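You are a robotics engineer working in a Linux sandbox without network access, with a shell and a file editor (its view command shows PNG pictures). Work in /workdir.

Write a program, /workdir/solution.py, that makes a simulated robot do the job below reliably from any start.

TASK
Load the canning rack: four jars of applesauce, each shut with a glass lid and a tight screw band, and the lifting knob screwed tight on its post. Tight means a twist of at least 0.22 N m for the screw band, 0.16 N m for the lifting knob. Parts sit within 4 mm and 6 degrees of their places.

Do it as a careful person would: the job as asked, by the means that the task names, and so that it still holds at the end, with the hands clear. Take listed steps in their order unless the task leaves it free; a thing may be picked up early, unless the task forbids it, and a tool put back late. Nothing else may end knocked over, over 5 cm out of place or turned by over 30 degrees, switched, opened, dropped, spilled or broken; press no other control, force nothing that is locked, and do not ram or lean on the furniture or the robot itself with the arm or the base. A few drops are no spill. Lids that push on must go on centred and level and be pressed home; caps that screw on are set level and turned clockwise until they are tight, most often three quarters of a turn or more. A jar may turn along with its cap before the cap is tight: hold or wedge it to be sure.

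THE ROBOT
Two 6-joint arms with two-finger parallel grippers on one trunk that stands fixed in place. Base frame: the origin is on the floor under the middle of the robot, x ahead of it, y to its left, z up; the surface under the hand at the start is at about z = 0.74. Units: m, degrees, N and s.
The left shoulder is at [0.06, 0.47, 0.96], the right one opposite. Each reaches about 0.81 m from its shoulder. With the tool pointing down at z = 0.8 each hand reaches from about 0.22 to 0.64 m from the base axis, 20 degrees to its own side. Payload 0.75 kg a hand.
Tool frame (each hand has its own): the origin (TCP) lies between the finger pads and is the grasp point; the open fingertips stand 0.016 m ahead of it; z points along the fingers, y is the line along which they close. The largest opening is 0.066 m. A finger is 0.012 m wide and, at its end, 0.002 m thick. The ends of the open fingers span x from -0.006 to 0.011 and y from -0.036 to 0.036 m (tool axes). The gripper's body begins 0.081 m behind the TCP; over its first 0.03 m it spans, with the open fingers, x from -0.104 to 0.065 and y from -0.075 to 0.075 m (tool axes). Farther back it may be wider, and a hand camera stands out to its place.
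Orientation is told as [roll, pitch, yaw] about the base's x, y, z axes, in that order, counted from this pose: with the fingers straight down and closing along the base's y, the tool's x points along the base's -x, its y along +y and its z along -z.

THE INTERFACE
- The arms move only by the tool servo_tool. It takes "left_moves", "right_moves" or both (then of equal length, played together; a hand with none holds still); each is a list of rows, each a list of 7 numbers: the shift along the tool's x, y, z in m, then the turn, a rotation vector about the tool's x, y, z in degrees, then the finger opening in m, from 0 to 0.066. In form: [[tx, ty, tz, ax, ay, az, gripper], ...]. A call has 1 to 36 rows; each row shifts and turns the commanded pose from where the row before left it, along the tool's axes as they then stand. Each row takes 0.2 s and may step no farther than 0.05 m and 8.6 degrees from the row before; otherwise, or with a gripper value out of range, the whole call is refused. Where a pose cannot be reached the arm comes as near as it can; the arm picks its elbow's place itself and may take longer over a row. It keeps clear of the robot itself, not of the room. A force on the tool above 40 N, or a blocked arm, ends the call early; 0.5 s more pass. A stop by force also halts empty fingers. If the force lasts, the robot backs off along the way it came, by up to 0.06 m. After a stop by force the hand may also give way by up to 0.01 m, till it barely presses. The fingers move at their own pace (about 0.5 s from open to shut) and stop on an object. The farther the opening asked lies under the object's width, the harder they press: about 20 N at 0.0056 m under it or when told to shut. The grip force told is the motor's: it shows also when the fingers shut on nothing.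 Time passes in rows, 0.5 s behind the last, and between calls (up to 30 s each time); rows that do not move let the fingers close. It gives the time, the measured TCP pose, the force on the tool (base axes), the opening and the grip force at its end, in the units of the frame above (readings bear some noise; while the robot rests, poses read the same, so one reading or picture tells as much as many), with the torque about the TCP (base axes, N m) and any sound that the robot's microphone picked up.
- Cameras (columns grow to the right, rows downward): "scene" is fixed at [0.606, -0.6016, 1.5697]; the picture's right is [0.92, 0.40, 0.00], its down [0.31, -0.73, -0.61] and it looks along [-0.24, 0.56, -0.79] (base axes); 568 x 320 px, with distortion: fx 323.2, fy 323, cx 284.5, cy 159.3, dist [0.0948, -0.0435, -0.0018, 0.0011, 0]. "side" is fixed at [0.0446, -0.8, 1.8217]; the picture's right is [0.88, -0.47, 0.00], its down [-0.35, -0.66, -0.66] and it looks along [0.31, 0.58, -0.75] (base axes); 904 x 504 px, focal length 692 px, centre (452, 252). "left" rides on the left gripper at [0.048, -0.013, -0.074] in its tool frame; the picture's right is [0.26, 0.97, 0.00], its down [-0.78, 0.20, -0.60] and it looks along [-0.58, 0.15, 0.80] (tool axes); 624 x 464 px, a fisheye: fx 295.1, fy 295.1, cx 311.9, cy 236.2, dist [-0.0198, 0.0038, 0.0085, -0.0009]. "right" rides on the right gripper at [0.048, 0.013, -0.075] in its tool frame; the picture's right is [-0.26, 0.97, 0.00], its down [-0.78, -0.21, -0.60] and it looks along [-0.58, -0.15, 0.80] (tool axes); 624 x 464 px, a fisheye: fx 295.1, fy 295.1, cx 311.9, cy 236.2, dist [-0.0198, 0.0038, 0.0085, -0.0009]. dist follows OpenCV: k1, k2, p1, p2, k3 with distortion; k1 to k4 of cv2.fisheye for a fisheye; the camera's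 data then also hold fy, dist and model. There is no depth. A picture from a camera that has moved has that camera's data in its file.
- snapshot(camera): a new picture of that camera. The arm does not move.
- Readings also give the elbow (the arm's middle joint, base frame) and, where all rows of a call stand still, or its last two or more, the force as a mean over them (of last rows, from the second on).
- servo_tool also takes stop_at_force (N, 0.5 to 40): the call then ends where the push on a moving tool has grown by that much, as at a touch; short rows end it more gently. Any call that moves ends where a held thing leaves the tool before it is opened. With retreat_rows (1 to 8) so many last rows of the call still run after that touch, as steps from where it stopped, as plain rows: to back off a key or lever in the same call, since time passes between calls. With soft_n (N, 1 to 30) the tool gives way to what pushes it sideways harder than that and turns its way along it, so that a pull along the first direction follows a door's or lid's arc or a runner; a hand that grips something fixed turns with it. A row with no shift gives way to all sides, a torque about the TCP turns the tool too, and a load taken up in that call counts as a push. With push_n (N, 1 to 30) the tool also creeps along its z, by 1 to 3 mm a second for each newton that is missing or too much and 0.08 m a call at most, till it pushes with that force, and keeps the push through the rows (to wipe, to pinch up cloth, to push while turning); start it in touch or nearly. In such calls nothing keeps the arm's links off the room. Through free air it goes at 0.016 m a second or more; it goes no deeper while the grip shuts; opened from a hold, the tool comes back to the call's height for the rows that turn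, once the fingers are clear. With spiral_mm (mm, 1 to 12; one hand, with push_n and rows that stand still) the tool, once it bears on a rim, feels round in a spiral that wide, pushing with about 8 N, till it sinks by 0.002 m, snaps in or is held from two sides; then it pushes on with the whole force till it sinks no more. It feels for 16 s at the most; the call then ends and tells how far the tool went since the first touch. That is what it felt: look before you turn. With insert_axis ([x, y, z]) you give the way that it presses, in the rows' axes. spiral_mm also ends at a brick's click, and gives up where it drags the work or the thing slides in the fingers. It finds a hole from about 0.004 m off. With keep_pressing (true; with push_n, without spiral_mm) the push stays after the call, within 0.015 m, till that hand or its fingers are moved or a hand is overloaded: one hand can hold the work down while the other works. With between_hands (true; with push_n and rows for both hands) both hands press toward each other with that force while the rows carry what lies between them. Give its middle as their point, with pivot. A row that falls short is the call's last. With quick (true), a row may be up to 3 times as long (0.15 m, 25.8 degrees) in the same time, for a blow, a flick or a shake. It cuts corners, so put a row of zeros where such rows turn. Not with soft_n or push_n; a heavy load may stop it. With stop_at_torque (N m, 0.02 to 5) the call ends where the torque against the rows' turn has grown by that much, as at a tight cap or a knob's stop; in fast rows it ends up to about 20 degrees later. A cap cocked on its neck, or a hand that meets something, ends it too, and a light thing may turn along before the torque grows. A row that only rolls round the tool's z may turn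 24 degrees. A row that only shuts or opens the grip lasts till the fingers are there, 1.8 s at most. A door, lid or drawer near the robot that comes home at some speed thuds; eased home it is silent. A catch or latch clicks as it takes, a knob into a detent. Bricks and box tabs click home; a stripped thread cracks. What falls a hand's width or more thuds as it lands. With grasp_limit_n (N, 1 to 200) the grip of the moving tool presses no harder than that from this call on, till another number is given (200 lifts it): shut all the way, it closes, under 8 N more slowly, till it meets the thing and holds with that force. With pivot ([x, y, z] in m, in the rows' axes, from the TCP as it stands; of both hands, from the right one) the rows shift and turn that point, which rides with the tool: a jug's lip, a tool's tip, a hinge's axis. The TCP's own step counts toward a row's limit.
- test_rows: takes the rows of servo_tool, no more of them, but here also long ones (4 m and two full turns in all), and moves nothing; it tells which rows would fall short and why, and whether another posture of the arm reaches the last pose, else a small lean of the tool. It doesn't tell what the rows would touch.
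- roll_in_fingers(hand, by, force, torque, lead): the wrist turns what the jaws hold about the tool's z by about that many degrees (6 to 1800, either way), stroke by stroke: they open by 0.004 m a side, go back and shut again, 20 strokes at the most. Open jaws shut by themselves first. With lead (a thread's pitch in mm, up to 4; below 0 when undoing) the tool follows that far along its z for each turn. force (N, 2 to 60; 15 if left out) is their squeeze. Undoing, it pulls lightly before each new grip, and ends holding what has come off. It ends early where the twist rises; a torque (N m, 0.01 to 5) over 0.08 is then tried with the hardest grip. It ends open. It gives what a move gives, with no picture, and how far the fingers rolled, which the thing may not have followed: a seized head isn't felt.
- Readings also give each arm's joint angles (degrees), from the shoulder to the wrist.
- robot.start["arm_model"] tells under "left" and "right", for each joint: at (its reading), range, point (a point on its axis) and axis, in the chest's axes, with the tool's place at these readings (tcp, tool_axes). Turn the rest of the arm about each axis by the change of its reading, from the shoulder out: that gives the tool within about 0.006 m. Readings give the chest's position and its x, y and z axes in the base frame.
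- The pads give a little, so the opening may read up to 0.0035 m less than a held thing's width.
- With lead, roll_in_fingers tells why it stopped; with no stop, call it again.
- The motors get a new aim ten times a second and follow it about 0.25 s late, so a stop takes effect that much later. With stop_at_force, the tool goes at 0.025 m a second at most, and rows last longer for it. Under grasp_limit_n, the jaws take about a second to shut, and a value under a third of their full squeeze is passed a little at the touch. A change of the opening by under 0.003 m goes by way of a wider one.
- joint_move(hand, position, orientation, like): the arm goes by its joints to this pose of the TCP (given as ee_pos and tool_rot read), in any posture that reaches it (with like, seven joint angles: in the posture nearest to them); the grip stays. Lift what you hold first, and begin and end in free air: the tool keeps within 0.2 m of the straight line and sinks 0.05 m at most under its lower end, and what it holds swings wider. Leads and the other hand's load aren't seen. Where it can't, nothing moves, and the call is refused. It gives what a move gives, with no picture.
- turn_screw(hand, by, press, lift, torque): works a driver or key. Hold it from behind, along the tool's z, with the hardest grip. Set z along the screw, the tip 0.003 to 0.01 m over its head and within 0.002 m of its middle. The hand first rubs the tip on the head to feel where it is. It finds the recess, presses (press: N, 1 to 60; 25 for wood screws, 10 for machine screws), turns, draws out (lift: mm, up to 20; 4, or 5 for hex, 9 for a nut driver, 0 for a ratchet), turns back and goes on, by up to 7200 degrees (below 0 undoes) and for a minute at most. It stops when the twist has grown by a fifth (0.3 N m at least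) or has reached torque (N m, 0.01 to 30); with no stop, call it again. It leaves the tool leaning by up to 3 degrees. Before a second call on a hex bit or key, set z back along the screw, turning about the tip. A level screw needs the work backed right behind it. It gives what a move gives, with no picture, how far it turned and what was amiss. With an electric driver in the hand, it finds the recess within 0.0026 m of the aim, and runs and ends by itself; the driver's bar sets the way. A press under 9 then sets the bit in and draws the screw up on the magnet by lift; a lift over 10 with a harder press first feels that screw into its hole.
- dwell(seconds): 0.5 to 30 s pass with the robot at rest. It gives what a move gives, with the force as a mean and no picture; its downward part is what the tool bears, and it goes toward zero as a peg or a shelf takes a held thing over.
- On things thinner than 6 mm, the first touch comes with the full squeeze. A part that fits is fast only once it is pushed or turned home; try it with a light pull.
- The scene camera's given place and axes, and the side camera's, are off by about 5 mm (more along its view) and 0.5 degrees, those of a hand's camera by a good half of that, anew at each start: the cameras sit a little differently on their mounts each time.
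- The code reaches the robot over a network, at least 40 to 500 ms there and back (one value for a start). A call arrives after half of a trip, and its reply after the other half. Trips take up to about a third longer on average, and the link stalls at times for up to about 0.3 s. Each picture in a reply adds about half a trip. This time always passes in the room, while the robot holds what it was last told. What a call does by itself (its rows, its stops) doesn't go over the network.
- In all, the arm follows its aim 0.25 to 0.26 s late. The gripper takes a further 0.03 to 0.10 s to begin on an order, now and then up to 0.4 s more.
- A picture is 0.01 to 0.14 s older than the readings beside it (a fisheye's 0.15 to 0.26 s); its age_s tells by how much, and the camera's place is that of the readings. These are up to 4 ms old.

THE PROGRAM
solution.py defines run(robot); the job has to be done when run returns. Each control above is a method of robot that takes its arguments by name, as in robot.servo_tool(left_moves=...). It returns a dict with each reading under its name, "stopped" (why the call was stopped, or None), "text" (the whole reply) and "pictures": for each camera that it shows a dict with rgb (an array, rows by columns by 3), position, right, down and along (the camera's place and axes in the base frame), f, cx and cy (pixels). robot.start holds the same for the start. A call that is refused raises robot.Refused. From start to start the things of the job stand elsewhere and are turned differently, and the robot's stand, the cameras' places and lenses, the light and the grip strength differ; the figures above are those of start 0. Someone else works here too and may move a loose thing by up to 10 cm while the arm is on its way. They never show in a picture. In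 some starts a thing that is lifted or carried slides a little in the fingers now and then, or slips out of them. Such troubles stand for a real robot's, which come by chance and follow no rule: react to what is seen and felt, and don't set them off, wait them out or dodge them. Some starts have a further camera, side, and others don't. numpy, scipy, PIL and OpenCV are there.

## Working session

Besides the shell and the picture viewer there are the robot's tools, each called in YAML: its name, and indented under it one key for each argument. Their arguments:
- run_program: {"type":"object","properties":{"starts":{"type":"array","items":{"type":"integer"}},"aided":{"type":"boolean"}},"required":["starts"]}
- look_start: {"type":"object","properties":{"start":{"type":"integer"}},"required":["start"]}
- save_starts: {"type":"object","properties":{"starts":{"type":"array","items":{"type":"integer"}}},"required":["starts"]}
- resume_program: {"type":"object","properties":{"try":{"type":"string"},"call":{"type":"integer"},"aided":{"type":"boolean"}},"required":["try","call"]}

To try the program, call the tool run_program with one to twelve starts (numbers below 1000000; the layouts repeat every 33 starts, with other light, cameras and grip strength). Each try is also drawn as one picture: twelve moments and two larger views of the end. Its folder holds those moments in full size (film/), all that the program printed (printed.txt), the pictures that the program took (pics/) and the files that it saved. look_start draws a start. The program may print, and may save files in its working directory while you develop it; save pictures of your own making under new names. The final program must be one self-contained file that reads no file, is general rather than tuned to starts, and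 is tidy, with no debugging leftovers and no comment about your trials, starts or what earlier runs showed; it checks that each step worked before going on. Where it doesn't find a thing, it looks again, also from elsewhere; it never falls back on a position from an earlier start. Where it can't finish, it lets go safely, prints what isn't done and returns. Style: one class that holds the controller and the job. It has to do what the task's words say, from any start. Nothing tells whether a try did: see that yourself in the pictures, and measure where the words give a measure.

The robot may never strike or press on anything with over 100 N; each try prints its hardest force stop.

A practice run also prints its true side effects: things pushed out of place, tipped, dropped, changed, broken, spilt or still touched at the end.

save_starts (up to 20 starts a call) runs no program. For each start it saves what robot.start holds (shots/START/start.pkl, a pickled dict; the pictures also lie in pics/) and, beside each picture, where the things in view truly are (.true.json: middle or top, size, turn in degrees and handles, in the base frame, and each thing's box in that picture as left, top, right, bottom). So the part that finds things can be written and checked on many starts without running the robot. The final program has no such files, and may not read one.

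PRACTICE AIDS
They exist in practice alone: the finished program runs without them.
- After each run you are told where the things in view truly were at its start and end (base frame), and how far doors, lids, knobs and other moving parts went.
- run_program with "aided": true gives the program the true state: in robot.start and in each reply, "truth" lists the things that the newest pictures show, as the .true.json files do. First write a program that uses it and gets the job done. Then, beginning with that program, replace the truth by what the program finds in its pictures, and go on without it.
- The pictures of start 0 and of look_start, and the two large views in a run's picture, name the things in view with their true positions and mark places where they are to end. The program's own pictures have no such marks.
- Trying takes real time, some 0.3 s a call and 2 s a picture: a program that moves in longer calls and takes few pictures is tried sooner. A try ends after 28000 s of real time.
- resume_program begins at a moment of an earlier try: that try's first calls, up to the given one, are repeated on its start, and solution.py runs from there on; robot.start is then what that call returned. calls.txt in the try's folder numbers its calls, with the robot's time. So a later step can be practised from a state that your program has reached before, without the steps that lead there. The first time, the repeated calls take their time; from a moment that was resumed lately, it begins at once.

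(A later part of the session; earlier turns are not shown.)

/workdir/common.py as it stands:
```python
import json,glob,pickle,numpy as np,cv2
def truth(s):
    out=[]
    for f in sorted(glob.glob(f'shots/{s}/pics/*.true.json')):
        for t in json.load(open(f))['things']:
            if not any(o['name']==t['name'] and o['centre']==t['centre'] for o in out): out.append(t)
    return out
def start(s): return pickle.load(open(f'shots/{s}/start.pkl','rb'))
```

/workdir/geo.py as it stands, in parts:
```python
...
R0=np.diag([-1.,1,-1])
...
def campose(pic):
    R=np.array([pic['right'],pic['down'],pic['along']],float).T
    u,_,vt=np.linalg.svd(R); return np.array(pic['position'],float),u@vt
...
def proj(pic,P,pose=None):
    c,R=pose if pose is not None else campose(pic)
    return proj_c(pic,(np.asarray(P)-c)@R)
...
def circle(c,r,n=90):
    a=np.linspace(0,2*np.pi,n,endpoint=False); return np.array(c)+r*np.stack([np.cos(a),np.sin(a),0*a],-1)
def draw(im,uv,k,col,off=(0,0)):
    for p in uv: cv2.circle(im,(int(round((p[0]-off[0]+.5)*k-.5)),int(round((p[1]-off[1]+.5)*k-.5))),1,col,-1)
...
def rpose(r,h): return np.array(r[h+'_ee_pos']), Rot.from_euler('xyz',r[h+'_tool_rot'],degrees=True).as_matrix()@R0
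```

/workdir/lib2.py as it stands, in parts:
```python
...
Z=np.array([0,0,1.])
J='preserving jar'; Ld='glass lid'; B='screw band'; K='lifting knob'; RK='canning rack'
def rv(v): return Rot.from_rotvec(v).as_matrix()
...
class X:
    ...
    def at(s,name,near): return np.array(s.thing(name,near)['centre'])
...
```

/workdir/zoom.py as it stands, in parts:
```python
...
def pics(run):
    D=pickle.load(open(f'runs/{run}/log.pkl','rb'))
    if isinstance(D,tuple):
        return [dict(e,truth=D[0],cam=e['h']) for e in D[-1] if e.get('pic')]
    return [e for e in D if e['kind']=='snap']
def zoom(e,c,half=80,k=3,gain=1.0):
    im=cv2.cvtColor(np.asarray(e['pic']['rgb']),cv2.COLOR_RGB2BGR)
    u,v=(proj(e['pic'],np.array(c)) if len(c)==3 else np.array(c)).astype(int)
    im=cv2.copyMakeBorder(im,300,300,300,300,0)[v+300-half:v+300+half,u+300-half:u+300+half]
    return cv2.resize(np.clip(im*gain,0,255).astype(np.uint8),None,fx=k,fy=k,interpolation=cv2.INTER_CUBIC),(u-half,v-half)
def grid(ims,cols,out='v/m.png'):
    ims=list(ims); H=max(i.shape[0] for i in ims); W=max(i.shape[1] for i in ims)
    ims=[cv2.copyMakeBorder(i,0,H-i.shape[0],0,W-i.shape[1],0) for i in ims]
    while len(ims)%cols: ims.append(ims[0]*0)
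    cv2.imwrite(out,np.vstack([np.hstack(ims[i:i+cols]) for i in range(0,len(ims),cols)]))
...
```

View /workdir/v/m.png

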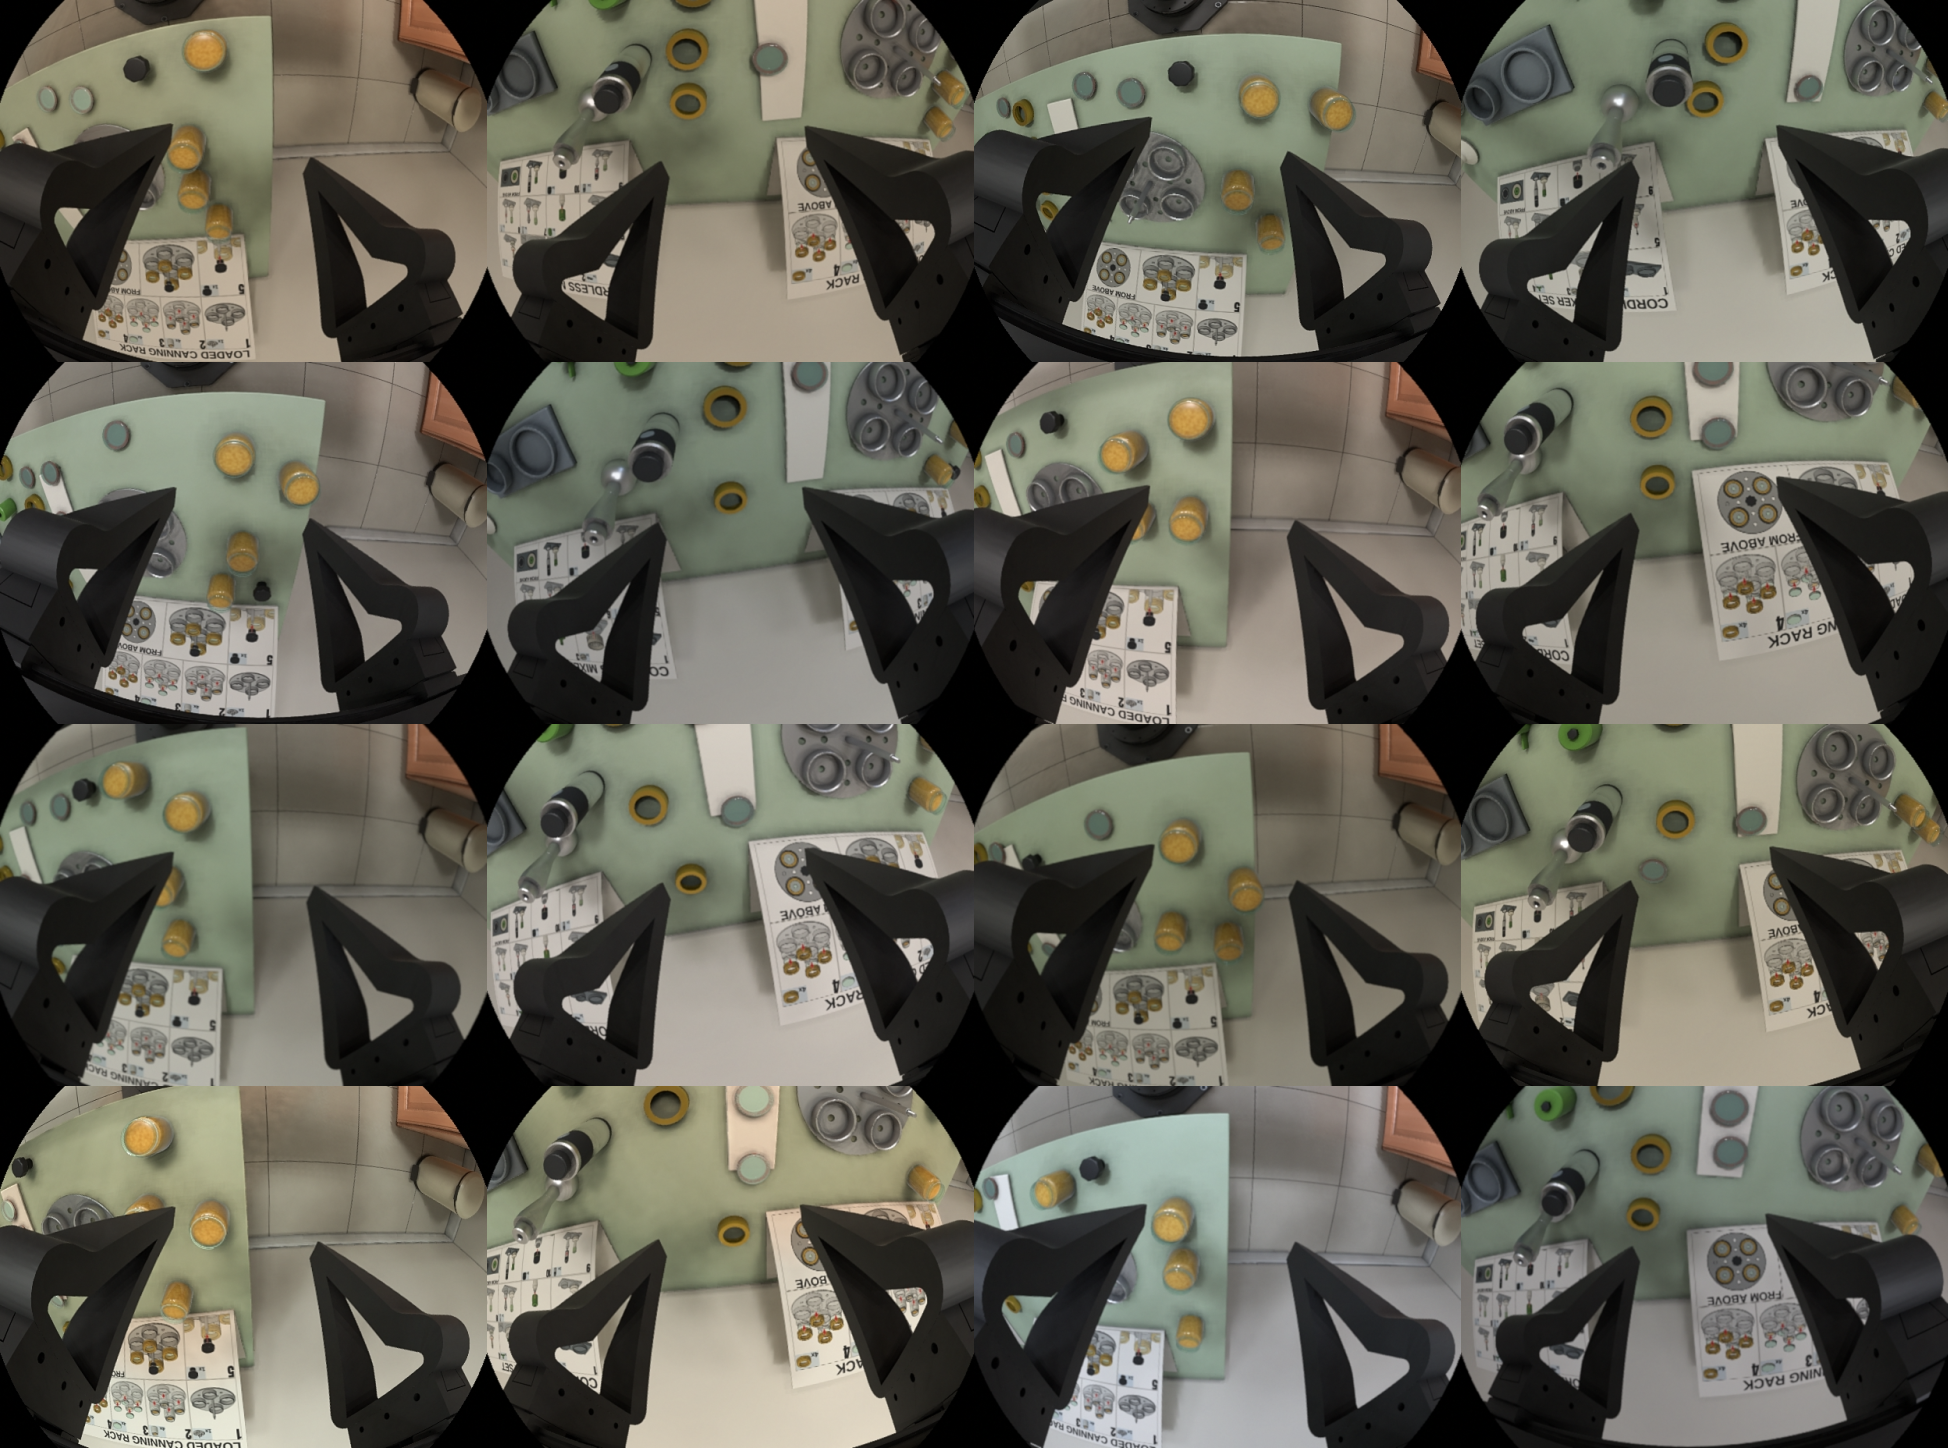

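```bash
cd /workdir && python - <<'E'
from zoom import *
S=[204,307,410,513,616,719,822,925]
ims=[]
for tag,name,k in (('lo glass lid','glass lid',1),('lo glass lid','glass lid',2),('lo preserving jar','preserving jar',2),('lo screw band','screw band',3),('lo lifting knob','lifting knob',0)):
  for s in S:
    P=[e for e in pics(f'023_start{s}') if e['tag']==tag]; e=P[min(k,len(P)-1)]
    p=np.array(e['r'][e['cam']+'_ee_pos']); t=min([t for t in e['truth'] if t['name']==name],key=lambda t:np.linalg.norm(t['centre']-p))
    im,o=zoom(e,t['centre'],80,1.5); cv2.putText(im,f"{s} {t['tilt']}",(3,14),0,.5,(0,0,255)); ims.append(im)
grid(ims,8)
E
```

```text
(no output)
```

View /workdir/v/m.png

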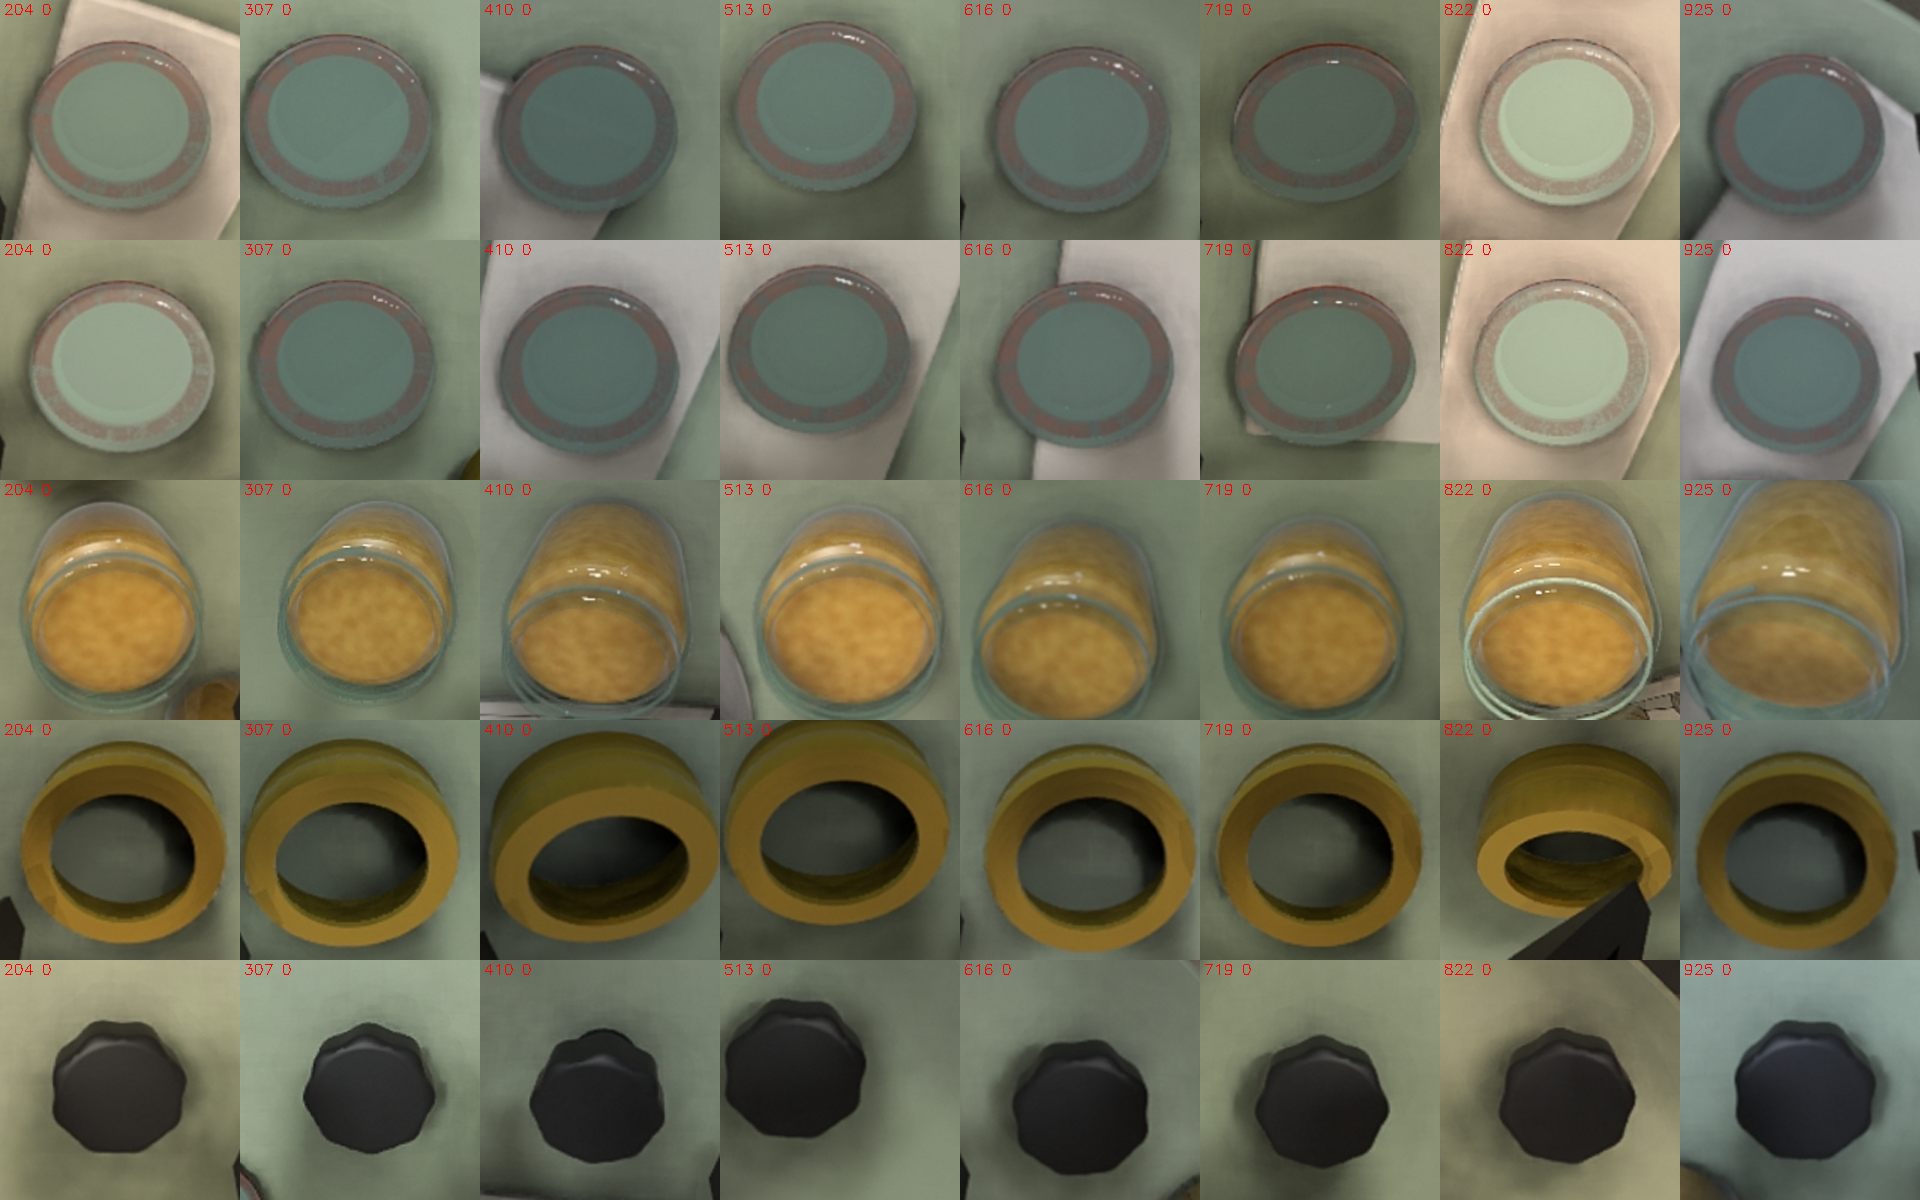

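```bash
cd /workdir && python - <<'E'
from zoom import *
ims=[]
for s,h in ((307,'left'),(925,'right')):
    P=[e for e in pics(f'023_start{s}') if e['cam']==h]
    i=[k for k,e in enumerate(P) if e['tag']=='shut'][0]
    for e in (P[i-1],P[i+1],P[i]):
        im=cv2.cvtColor(e['pic']['rgb'],cv2.COLOR_RGB2BGR).astype(float)
        im=(255*(im/255)**.55).astype(np.uint8)
        p,R=rpose(e['r'],h); w=e['r'][h+'_grip_width']; c,Rc=campose(e['pic'])
        print(s,h,w,np.round(R.T@(c-p),4),np.round((R.T@Rc).T,3).tolist(),e['pic']['f'],e['pic']['cx'],e['pic']['cy'])
        k=2; o=(150,120); z=cv2.resize(im[120:400,150:470],None,fx=k,fy=k,interpolation=cv2.INTER_CUBIC)
        for sg in(1,-1):
            draw(z,proj(e['pic'],p+np.array([[0,sg*w/2,zz] for zz in np.arange(.016,-.04,-.004)])@R.T),k,(0,0,255),o)
        ims.append(z)
grid(ims,3)
E
```

```text
307 left 0.0664 [ 0.0481 -0.0129 -0.0747] [[0.257, 0.967, 0.0], [-0.776, 0.206, -0.596], [-0.576, 0.153, 0.803]] 295.1 311.9 236.2
307 left 0.0299 [ 0.0485 -0.0133 -0.0747] [[0.257, 0.966, 0.0], [-0.775, 0.206, -0.597], [-0.577, 0.153, 0.802]] 295.1 311.9 236.2
307 left 0.0 [ 0.0482 -0.013  -0.0746] [[0.257, 0.967, 0.0], [-0.775, 0.206, -0.597], [-0.577, 0.153, 0.802]] 295.1 311.9 236.2
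925 right 0.0658 [ 0.0478  0.0128 -0.0746] [[-0.258, 0.966, 0.0], [-0.776, -0.207, -0.596], [-0.576, -0.154, 0.803]] 295.1 311.9 236.2
925 right 0.0301 [ 0.0479  0.0127 -0.0746] [[-0.258, 0.966, 0.0], [-0.775, -0.207, -0.597], [-0.577, -0.154, 0.802]] 295.1 311.9 236.2
925 right 0.0 [ 0.0479  0.0128 -0.0744] [[-0.258, 0.966, -0.0], [-0.775, -0.207, -0.597], [-0.577, -0.154, 0.802]] 295.1 311.9 236.2
```

View /workdir/v/m.png

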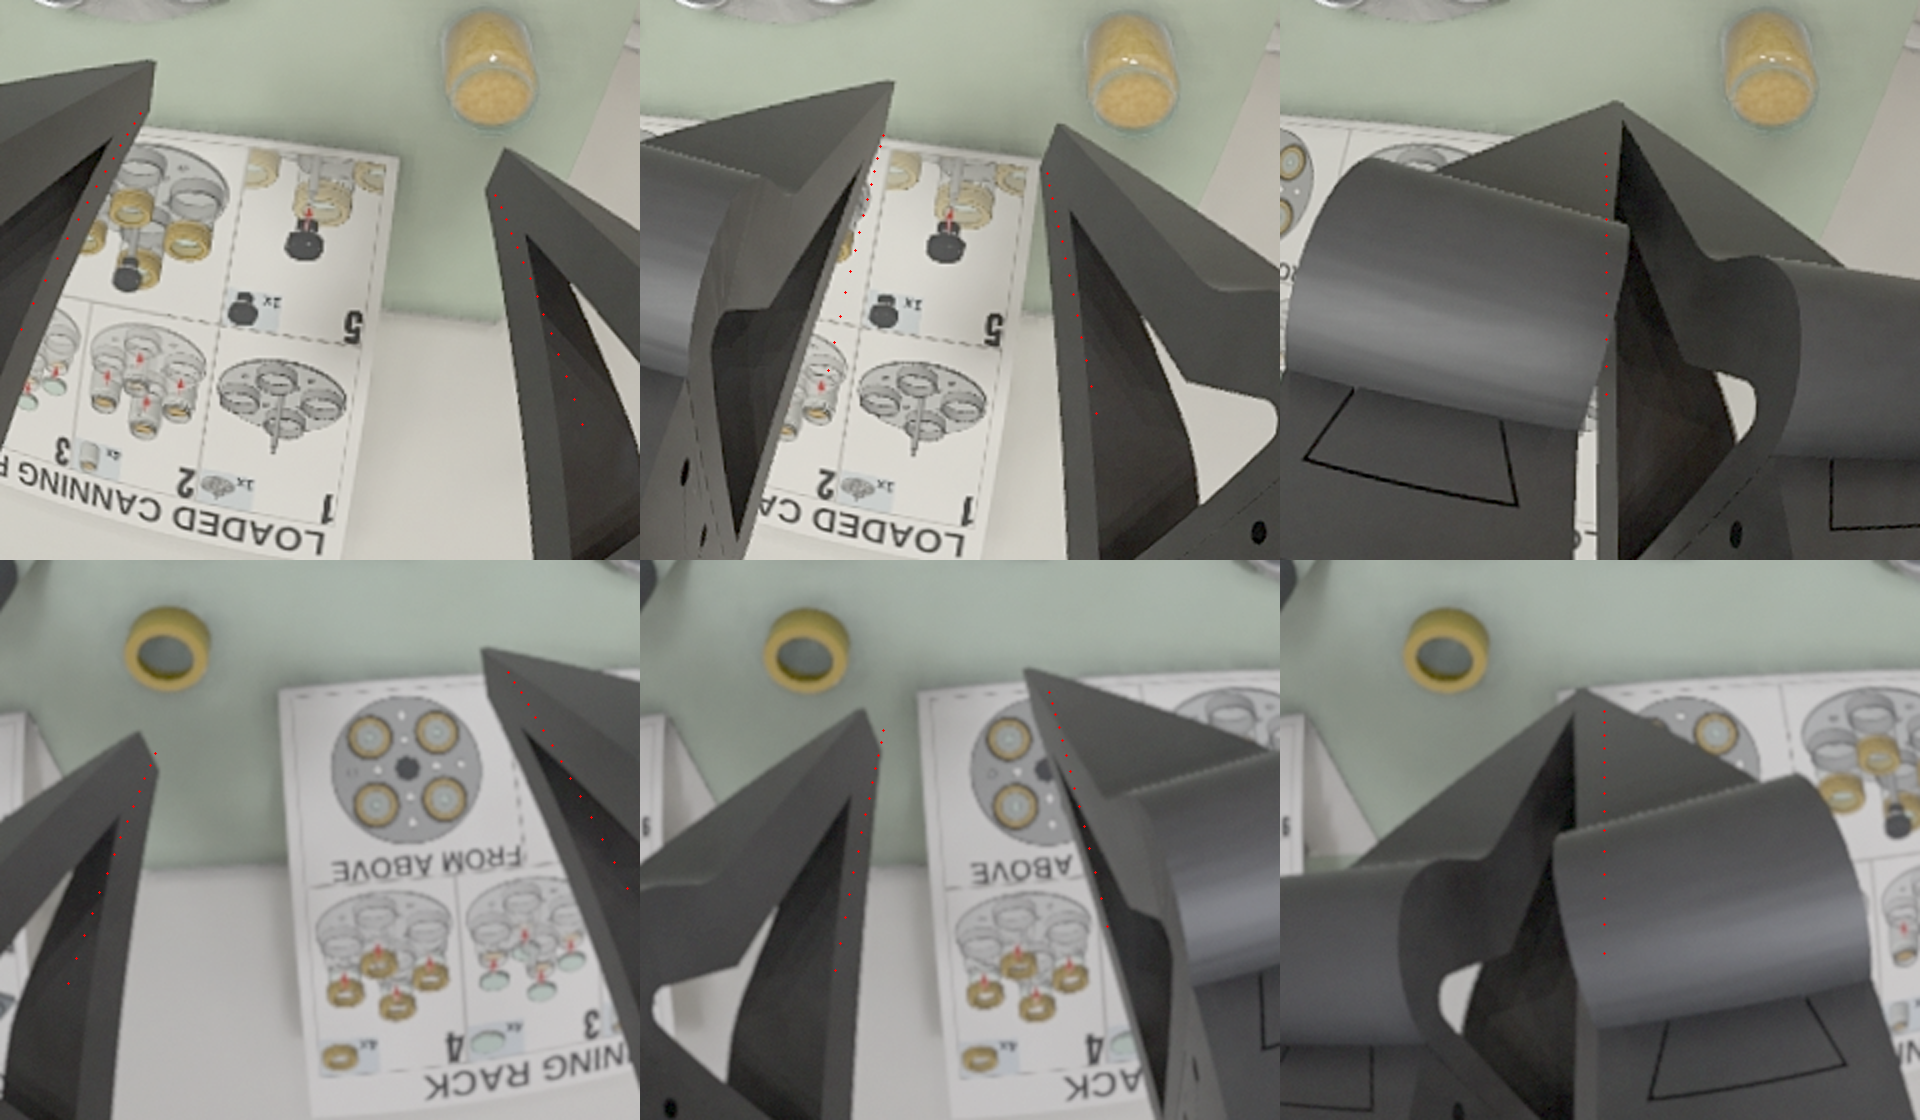

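```bash
cd /workdir && cat > vis.py <<'E'
import numpy as np, cv2
from types import SimpleNamespace
from scipy.spatial.transform import Rotation as Rot
from scipy.ndimage import map_coordinates
Z=np.array([0,0,1.]); TABLE=0.74
def rv(v): return Rot.from_rotvec(v).as_matrix()
def unit(v): return v/np.linalg.norm(v,axis=-1,keepdims=True)
def project(v,P):
    X=(np.asarray(P)-v.eye)@v.R; r=np.hypot(X[...,0],X[...,1])+1e-12; th=np.arctan2(r,X[...,2]); t2=th*th; k=v.dist
    s=th*(1+t2*(k[0]+t2*(k[1]+t2*(k[2]+t2*k[3]))))/r
    return X[...,:2]*s[...,None]*v.f+v.c
def rays(v,uv):
    a=(np.asarray(uv,float)-v.c)/v.f; d=np.linalg.norm(a,axis=-1)+1e-12; th=d; k=v.dist
    for _ in range(5):
        t2=th*th; th=d/(1+t2*(k[0]+t2*(k[1]+t2*(k[2]+t2*k[3]))))
    return np.concatenate([a*(np.sin(th)/d)[...,None],np.cos(th)[...,None]],-1)@v.R.T
def sample(im,uv,out=0.): return map_coordinates(im,[uv[...,1],uv[...,0]],order=1,cval=out)
def chroma(rgb):
    L=np.log(cv2.GaussianBlur(np.asarray(rgb,np.float32),(0,0),0.8)+6)
    return L[...,0]-L[...,1],L[...,2]-L[...,1],L[...,1]
def table_colour(rgb):
    a,b,l=chroma(rgb); m=(l>np.log(55))&(l<np.log(245))&(a+b<-.2)&(a+b>-.75)&(a<.08)
    if m.sum()<3000: return None
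    H,ea,eb=np.histogram2d(a[m],b[m],bins=(60,80),range=((-.45,.15),(-.65,.15)))
    i,j=np.unravel_index(cv2.GaussianBlur(H,(0,0),2).argmax(),H.shape)
    m&=np.hypot(a-ea[i]-.005,b-eb[j]-.005)<.05
    return np.array([np.median(a[m]),np.median(b[m]),np.median(l[m])])
def make(pic,tc=None):
    R=np.array([pic['right'],pic['down'],pic['along']],float).T; u,_,vt=np.linalg.svd(R)
    v=SimpleNamespace(eye=np.array(pic['position'],float),R=u@vt,f=np.array([pic['f'],pic.get('fy',pic['f'])]),c=np.array([pic['cx'],pic['cy']]),dist=pic['dist'],rgb=np.asarray(pic['rgb']))
    a,b,l=chroma(v.rgb); v.tc=tc=table_colour(v.rgb) if tc is None else tc
    v.a,v.b,v.l=a-tc[0],b-tc[1],l-tc[2]
    return v
E
python - <<'E'
from zoom import *
from vis import *
S=[204,307,410,513,616,719,822,925]
ims=[]
for s in S:
    P=[e for e in pics(f'023_start{s}') if e['cam']!='scene']
    for h in('left','right'):
        t=np.array([table_colour(e['pic']['rgb']) for e in P if e['cam']==h]); print(s,h,np.round(np.median(t,0),2),np.round(t.min(0),2),np.round(t.max(0),2))
for s,tag,k in ((204,'hi post',0),(822,'hi well',0),(925,'lo well',1),(513,'hi well',3)):
    e=[e for e in pics(f'023_start{s}') if e['tag']==tag][k]; v=make(e['pic'])
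    ims.append(cv2.cvtColor(v.rgb,cv2.COLOR_RGB2BGR)[:330,70:550])
    ims.append(np.clip(np.dstack([128+v.b*400,128+0*v.a,128+v.a*400]),0,255).astype(np.uint8)[:330,70:550])
grid(ims,4)
E
```

```text
204 left [-0.01 -0.23  5.03] [-0.02 -0.24  4.88] [ 0.   -0.22  5.18]
204 right [-0.02 -0.22  4.97] [-0.03 -0.23  4.78] [ 0.   -0.22  5.16]
307 left [-0.08 -0.17  5.01] [-0.08 -0.19  4.84] [-0.07 -0.16  5.15]
307 right [-0.09 -0.17  4.91] [-0.09 -0.18  4.76] [-0.08 -0.17  5.1 ]
410 left [-0.07 -0.15  4.89] [-0.08 -0.15  4.79] [-0.07 -0.14  5.02]
410 right [-0.09 -0.13  4.86] [-0.09 -0.15  4.75] [-0.09 -0.13  4.96]
513 left [-0.05 -0.17  4.95] [-0.05 -0.17  4.89] [-0.04 -0.16  5.1 ]
513 right [-0.07 -0.17  4.9 ] [-0.07 -0.18  4.73] [-0.07 -0.17  4.98]
616 left [-0.09 -0.17  4.94] [-0.1  -0.18  4.8 ] [-0.09 -0.16  5.09]
616 right [-0.07 -0.15  4.92] [-0.07 -0.16  4.79] [-0.06 -0.15  5.01]
719 left [-0.07 -0.21  4.84] [-0.08 -0.21  4.59] [-0.07 -0.19  4.99]
719 right [-0.05 -0.22  4.93] [-0.05 -0.23  4.79] [-0.04 -0.21  5.05]
822 left [-0.01 -0.24  5.07] [-0.02 -0.25  4.91] [-0.01 -0.23  5.2 ]
822 right [ 0.02 -0.24  5.01] [-0.02 -0.25  4.85] [ 0.02 -0.23  5.07]
925 left [-0.12 -0.09  4.92] [-0.13 -0.1   4.71] [-0.11 -0.08  5.04]
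925 right [-0.1  -0.11  4.78] [-0.1  -0.12  4.51] [-0.09 -0.11  4.93]
```

View /workdir/v/m.png

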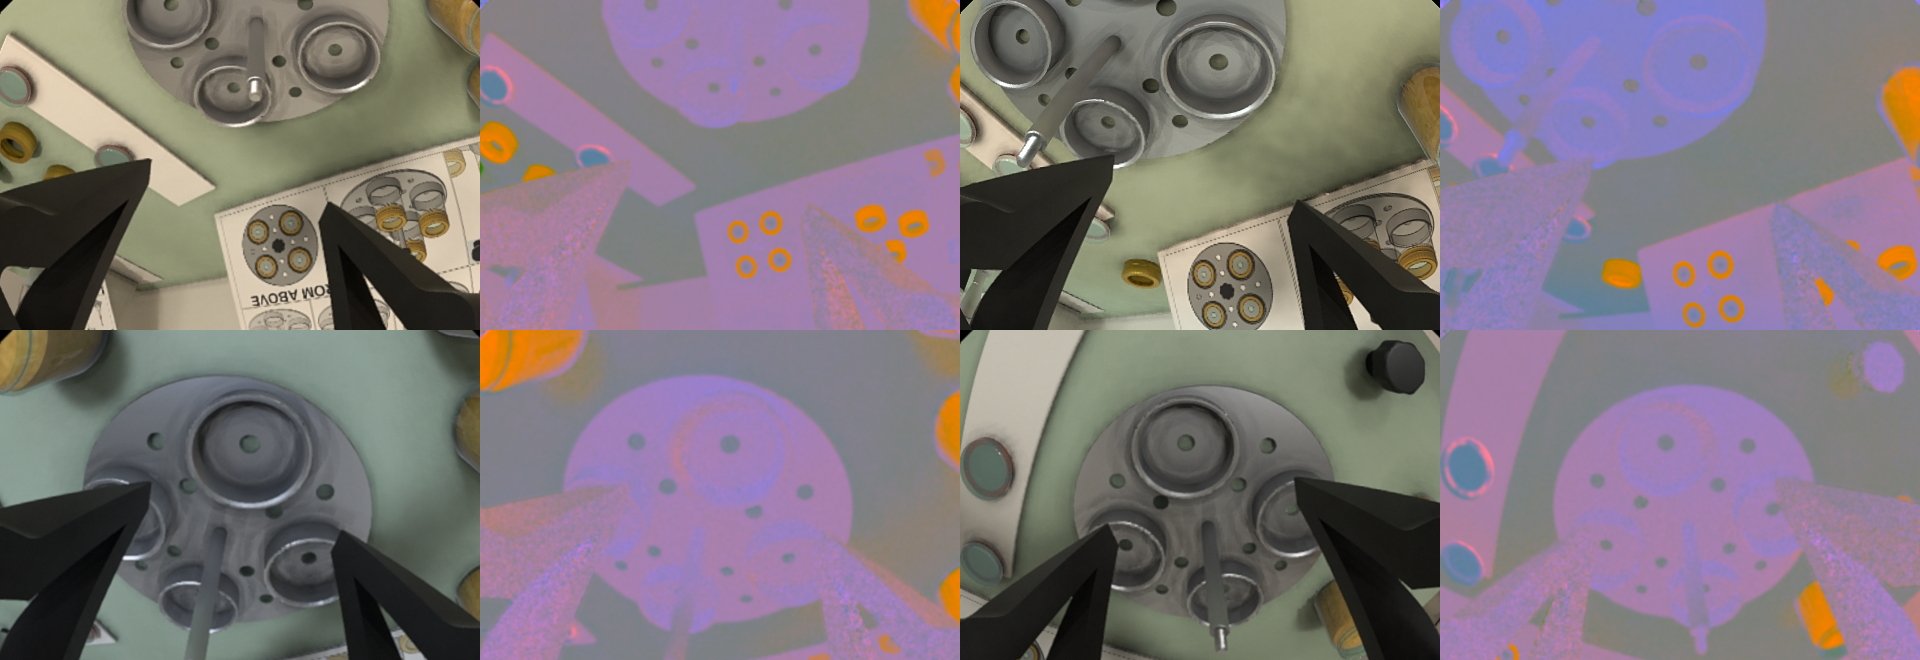

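```bash
cd /workdir
cat >> vis.py <<'E'
    return v
E
python - <<'E'
s=open('vis.py').read()
s=s.replace("    return v\n    return v\n","""    v.maps=dict(orange=np.clip((v.a-v.b-.15)/.55,0,1),red=np.clip(v.a/.25,-1,1),grey=np.clip((v.a+v.b)/.35,0,1),dark=np.clip((-v.l-.35)/.75,0,1))
    v.free=np.ones(a.shape,np.float32); v.free[:3]=v.free[-3:]=0; v.free[:,:3]=v.free[:,-3:]=0
    yy,xx=np.indices(a.shape); v.free[np.hypot(xx-v.c[0],yy-v.c[1])>305]=0
    return v
""")
s+='''
def ring(r,z,at=(0,0),n=48):
    a=np.arange(n)*2*np.pi/n
    return np.stack([at[0]+r*np.cos(a),at[1]+r*np.sin(a),np.full(n,z)],-1)
def outline(v,P,closed):
    """indices i,j and share t of evenly spaced points on the outline"""
    uv=project(v,P)
    idx=cv2.convexHull(uv.astype(np.float32),returnPoints=False)[:,0] if closed else np.arange(len(P))
    if closed: idx=np.r_[idx,idx[0]]
    s=np.r_[0,np.cumsum(np.linalg.norm(np.diff(uv[idx],axis=0),axis=1))]
    n=int(np.clip(s[-1]/4,10,90)); k=np.interp((np.arange(n)+.5)/n*s[-1],s,np.arange(len(s)))
    i=k.astype(int); return idx[i],idx[i+1],(k-i)[:,None]
def edges(v,shape,c,R,w):
    out=[]; s=np.arange(-w-1,w+1.01,.5)
    for m,(cloud,key,sign,closed) in enumerate(shape):
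        P=cloud@R.T+c; i,j,t=outline(v,P,closed); Q=P[i]*(1-t)+P[j]*t; uv=project(v,Q)
        d=unit(project(v,Q+1e-4*unit(P[j]-P[i]))-uv); n=np.stack([d[:,1],-d[:,0]],-1)
        line=uv[:,None]+s[:,None]*n[:,None]; prof=sample(v.maps[key],line)*sign
        g=(prof[:,:-4]-prof[:,4:])*(sample(v.free,line[:,2:-2])>.99); ss=s[2:-2]
        k=np.argmax(g*np.exp(-.5*(ss/w)**2),1); top=g[np.arange(len(g)),k]
        near=np.clip(g-.5*top[:,None],0,None)*(abs(ss-ss[k][:,None])<=2.5)+1e-9
        off=(near*ss).sum(1)/near.sum(1); seen=sample(v.free,uv)>.99
        out.append((np.full(len(i),m),i,j,t,Q,n,uv+off[:,None]*n,np.clip((top-.06)/.14,0,1)*seen,seen))
    return [np.concatenate(x) for x in zip(*out)]
def trace(v,shape,c0,R0=np.eye(3),sigma=(.02,.02,.006,.03,.03,1e-4),reach=(12,8,5,3,3),full=False):
    x=np.zeros(6); sigma=np.array(sigma)
    for w in reach:
        c,R=c0+x[:3],rv(x[3:])@R0
        E=edges(v,shape,c,R,w); Q,n,goal,wt,seen=E[4:]
        uv=project(v,Q); G=np.stack([((project(v,Q+1e-5*e)-uv)*n).sum(1)/1e-5 for e in np.eye(3)],1)
        A=np.hstack([G,np.cross(Q-c,G)]); r=((goal-uv)*n).sum(1); d=np.zeros(6)
        for k in (1,.5,.3,.25):
            W=wt/(1+((r-A@d)/(k*w))**2)**2/(w*w/4)
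            d=np.linalg.solve(A.T@(A*W[:,None])+np.diag(sigma**-2.),A.T@(W*r)-x/sigma**2)
        x+=d
    res=r-A@d; good=wt*(abs(res)<1.3)
    o=SimpleNamespace(at=c0+x[:3],R=rv(x[3:])@R0,score=good.sum()/max(seen.sum(),1),seen=seen.mean(),rms=np.sqrt((good*res**2).sum()/(good.sum()+1e-9)))
    if full: o.E=E; o.res=res
    return o
'''
open('vis.py','w').write(s)
E
cat > data.py <<'E'
import pickle,numpy as np,cv2
from zoom import pics,grid
from geo import rpose
from vis import *
S8=[204,307,410,513,616,719,822,925]
def load(tags,starts=S8):
    for s in starts:
        for i,e in enumerate(pics(f'023_start{s}')):
            if e['cam']!='scene' and e['tag'] in tags:
                e['s']=s; e['i']=i; yield e
def near(e,name):
    p=np.array(e['r'][e['cam']+'_ee_pos']); c=[t for t in e['truth'] if t['name']==name]
    return min(c,key=lambda t:np.linalg.norm(t['centre']-p)) if c else None
def show(v,o,shape,half=90,k=2,ctr=None,txt=''):
    u,w=(project(v,o.at) if ctr is None else np.array(ctr)).astype(int); im=cv2.cvtColor(v.rgb,cv2.COLOR_RGB2BGR)
    im=cv2.resize(cv2.copyMakeBorder(im,400,400,400,400,0)[w+400-half:w+400+half,u+400-half:u+400+half],None,fx=k,fy=k,interpolation=cv2.INTER_CUBIC)
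    E=edges(v,shape,o.at,o.R,3); uv=project(v,E[4]); d=((E[6]-uv)*E[5]).sum(1)
    for p,wt,se,dd in zip(uv,E[7],E[8],d):
        cv2.circle(im,(int(round((p[0]-u+half+.5)*k-.5)),int(round((p[1]-w+half+.5)*k-.5))),1,(255,0,0) if not se else (0,255,0) if wt>.5 and abs(dd)<1.3 else (0,0,255),-1)
    cv2.putText(im,txt,(3,14),0,.5,(0,255,255)); return im
def calib(items,mk,th,rounds=3,sig=(.004,.004,.003,.03,.03,1e-4),tsig=.003):
    """items: (view,c,R). joint fit of shape parameters th with per-view poses"""
    th=np.array(th,float); th0=th.copy(); sg=np.array(sig)
    for rd in range(rounds):
        H=np.diag(np.ones(len(th))/tsig**2); g=-(th-th0)/tsig**2; out=[]
        sh=mk(th); dsh=[mk(th+1e-5*e) for e in np.eye(len(th))]
        for v,c,R in items:
            o=trace(v,sh,c,R,sigma=(.01,.01,.006,*sig[3:]),reach=(16,10,6,4,3,3),full=True); out.append(o)
            if o.score<.25: continue
            m,i,j,t,Q,n,goal,wt,seen=edges(v,sh,o.at,o.R,3); uv=project(v,Q)
            G=np.stack([((project(v,Q+1e-5*e)-uv)*n).sum(1)/1e-5 for e in np.eye(3)],1); A=np.hstack([G,np.cross(Q-o.at,G)]); r=((goal-uv)*n).sum(1)
            Bm=np.zeros((len(r),len(th)))
            for k,s2 in enumerate(dsh):
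                for mm in range(len(sh)):
                    q=m==mm; D=(s2[mm][0]-sh[mm][0])@o.R.T/1e-5; Bm[q,k]=((D[i[q]]*(1-t[q])+D[j[q]]*t[q])*G[q]).sum(1)
            W=wt/(1+(r/1.5)**2)**2/1.0; x=np.r_[o.at-c,Rot.from_matrix(o.R@R.T).as_rotvec()]
            Haa=np.linalg.inv(A.T@(A*W[:,None])+np.diag(sg**-2.)); Hab=A.T@(Bm*W[:,None]); ga=A.T@(W*r)-x/sg**2
            H+=Bm.T@(Bm*W[:,None])-Hab.T@Haa@Hab; g+=Bm.T@(W*r)-Hab.T@Haa@ga
        th=th+np.linalg.solve(H,g)
        print(rd,np.round(th*1000,2),'score',np.round(np.percentile([o.score for o in out],[0,10,50]),2),'rms %.2f'%np.median([o.rms for o in out]))
    return th,out
E
cat > cal_f.py <<'E'
from data import *
from common import start
def fing(th,w):
    out=[]
    for s in (1,-1):
        O=[th[0],s*(w/2+th[1]),-.010]; A=[th[2],s*(w/2+th[3]),th[4]]; B=[th[5],s*(w/2+th[6]),th[7]]; I=[th[8],s*(w/2+th[9]),-.025]
        out.append((np.array([O,A,B,I]),'dark',s,False))
    return out
if __name__=='__main__':
    items=[]
    for e in load(('survey',)):
        if e['i']%2: items.append((make(e['pic']),*rpose(e['r'],e['cam'])))
    for s in range(0,33):
        r=start(s)
        for h in('left','right'):
            try: items.append((make(r['pictures'][h]),*rpose(r,h)))
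            except Exception as ex: print(s,h,ex)
    th=[.014,.016,.007,.001,.016,-.005,0,.016,-.011,0]
    v,c,R=items[0]
    for sgn in (1,-1):
        print([round(trace(v,[(a,b,s*sgn,d) for a,b,s,d in fing(th,.066)],c,R,sigma=(.01,.01,.006,1e-4,1e-4,1e-4),reach=(16,10,6,4,3,3)).score,2) for v,c,R in items[:8]])
    th,out=calib(items,lambda t:fing(t,.066),th,rounds=5,sig=(.002,.002,.002,1e-4,1e-4,1e-4),tsig=.002)
    D=np.array([R.T@(o.at-c) for o,(v,c,R) in zip(out,items)])*1000; print(D.mean(0),D.std(0)); print(np.round(D[:12],2))
    k=np.argsort([o.score for o in out]); grid([show(items[i][0],out[i],fing(th,.066),150,1.5,(312,250),'%.2f'%out[i].score) for i in list(k[:2])+list(k[-2:])],4)
E
python cal_f.py
```

```text
[np.float64(0.02), np.float64(0.04), np.float64(0.01), np.float64(0.08), np.float64(0.14), np.float64(0.08), np.float64(0.03), np.float64(0.03)]
[np.float64(0.5), np.float64(0.52), np.float64(0.46), np.float64(0.48), np.float64(0.5), np.float64(0.52), np.float64(0.41), np.float64(0.47)]
0 [ 14.  16.   7.   1.  16.  -5.   0.  16. -11.   0.] score [0.01 0.03 0.06] rms 0.52
1 [ 14.  16.   7.   1.  16.  -5.   0.  16. -11.   0.] score [0.01 0.03 0.06] rms 0.52
2 [ 14.  16.   7.   1.  16.  -5.   0.  16. -11.   0.] score [0.01 0.03 0.06] rms 0.52
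3 [ 14.  16.   7.   1.  16.  -5.   0.  16. -11.   0.] score [0.01 0.03 0.06] rms 0.52
4 [ 14.  16.   7.   1.  16.  -5.   0.  16. -11.   0.] score [0.01 0.03 0.06] rms 0.52
[-0.51236311  1.53103279  0.85661566] [4.1501023  2.94783701 1.92665299]
[[-1.500e-01  5.300e-01  1.000e-02]
 [-1.910e+00  1.870e+00  9.200e-01]
 [-3.380e+00  2.750e+00 -6.100e-01]
 [-1.082e+01 -1.500e-01  5.540e+00]
 [-4.430e+00 -1.360e+00  2.200e-01]
 [ 1.140e+00 -5.890e+00  1.130e+00]
 [-3.030e+00 -2.600e-01 -4.100e-01]
 [-3.330e+00  2.340e+00  8.800e-01]
 [ 1.100e-01  2.130e+00  1.100e-01]
 [-2.660e+00 -1.780e+00  4.100e-01]
 [ 7.100e-01  5.370e+00  1.010e+00]
 [ 6.820e+00 -1.970e+00 -1.540e+00]]
```

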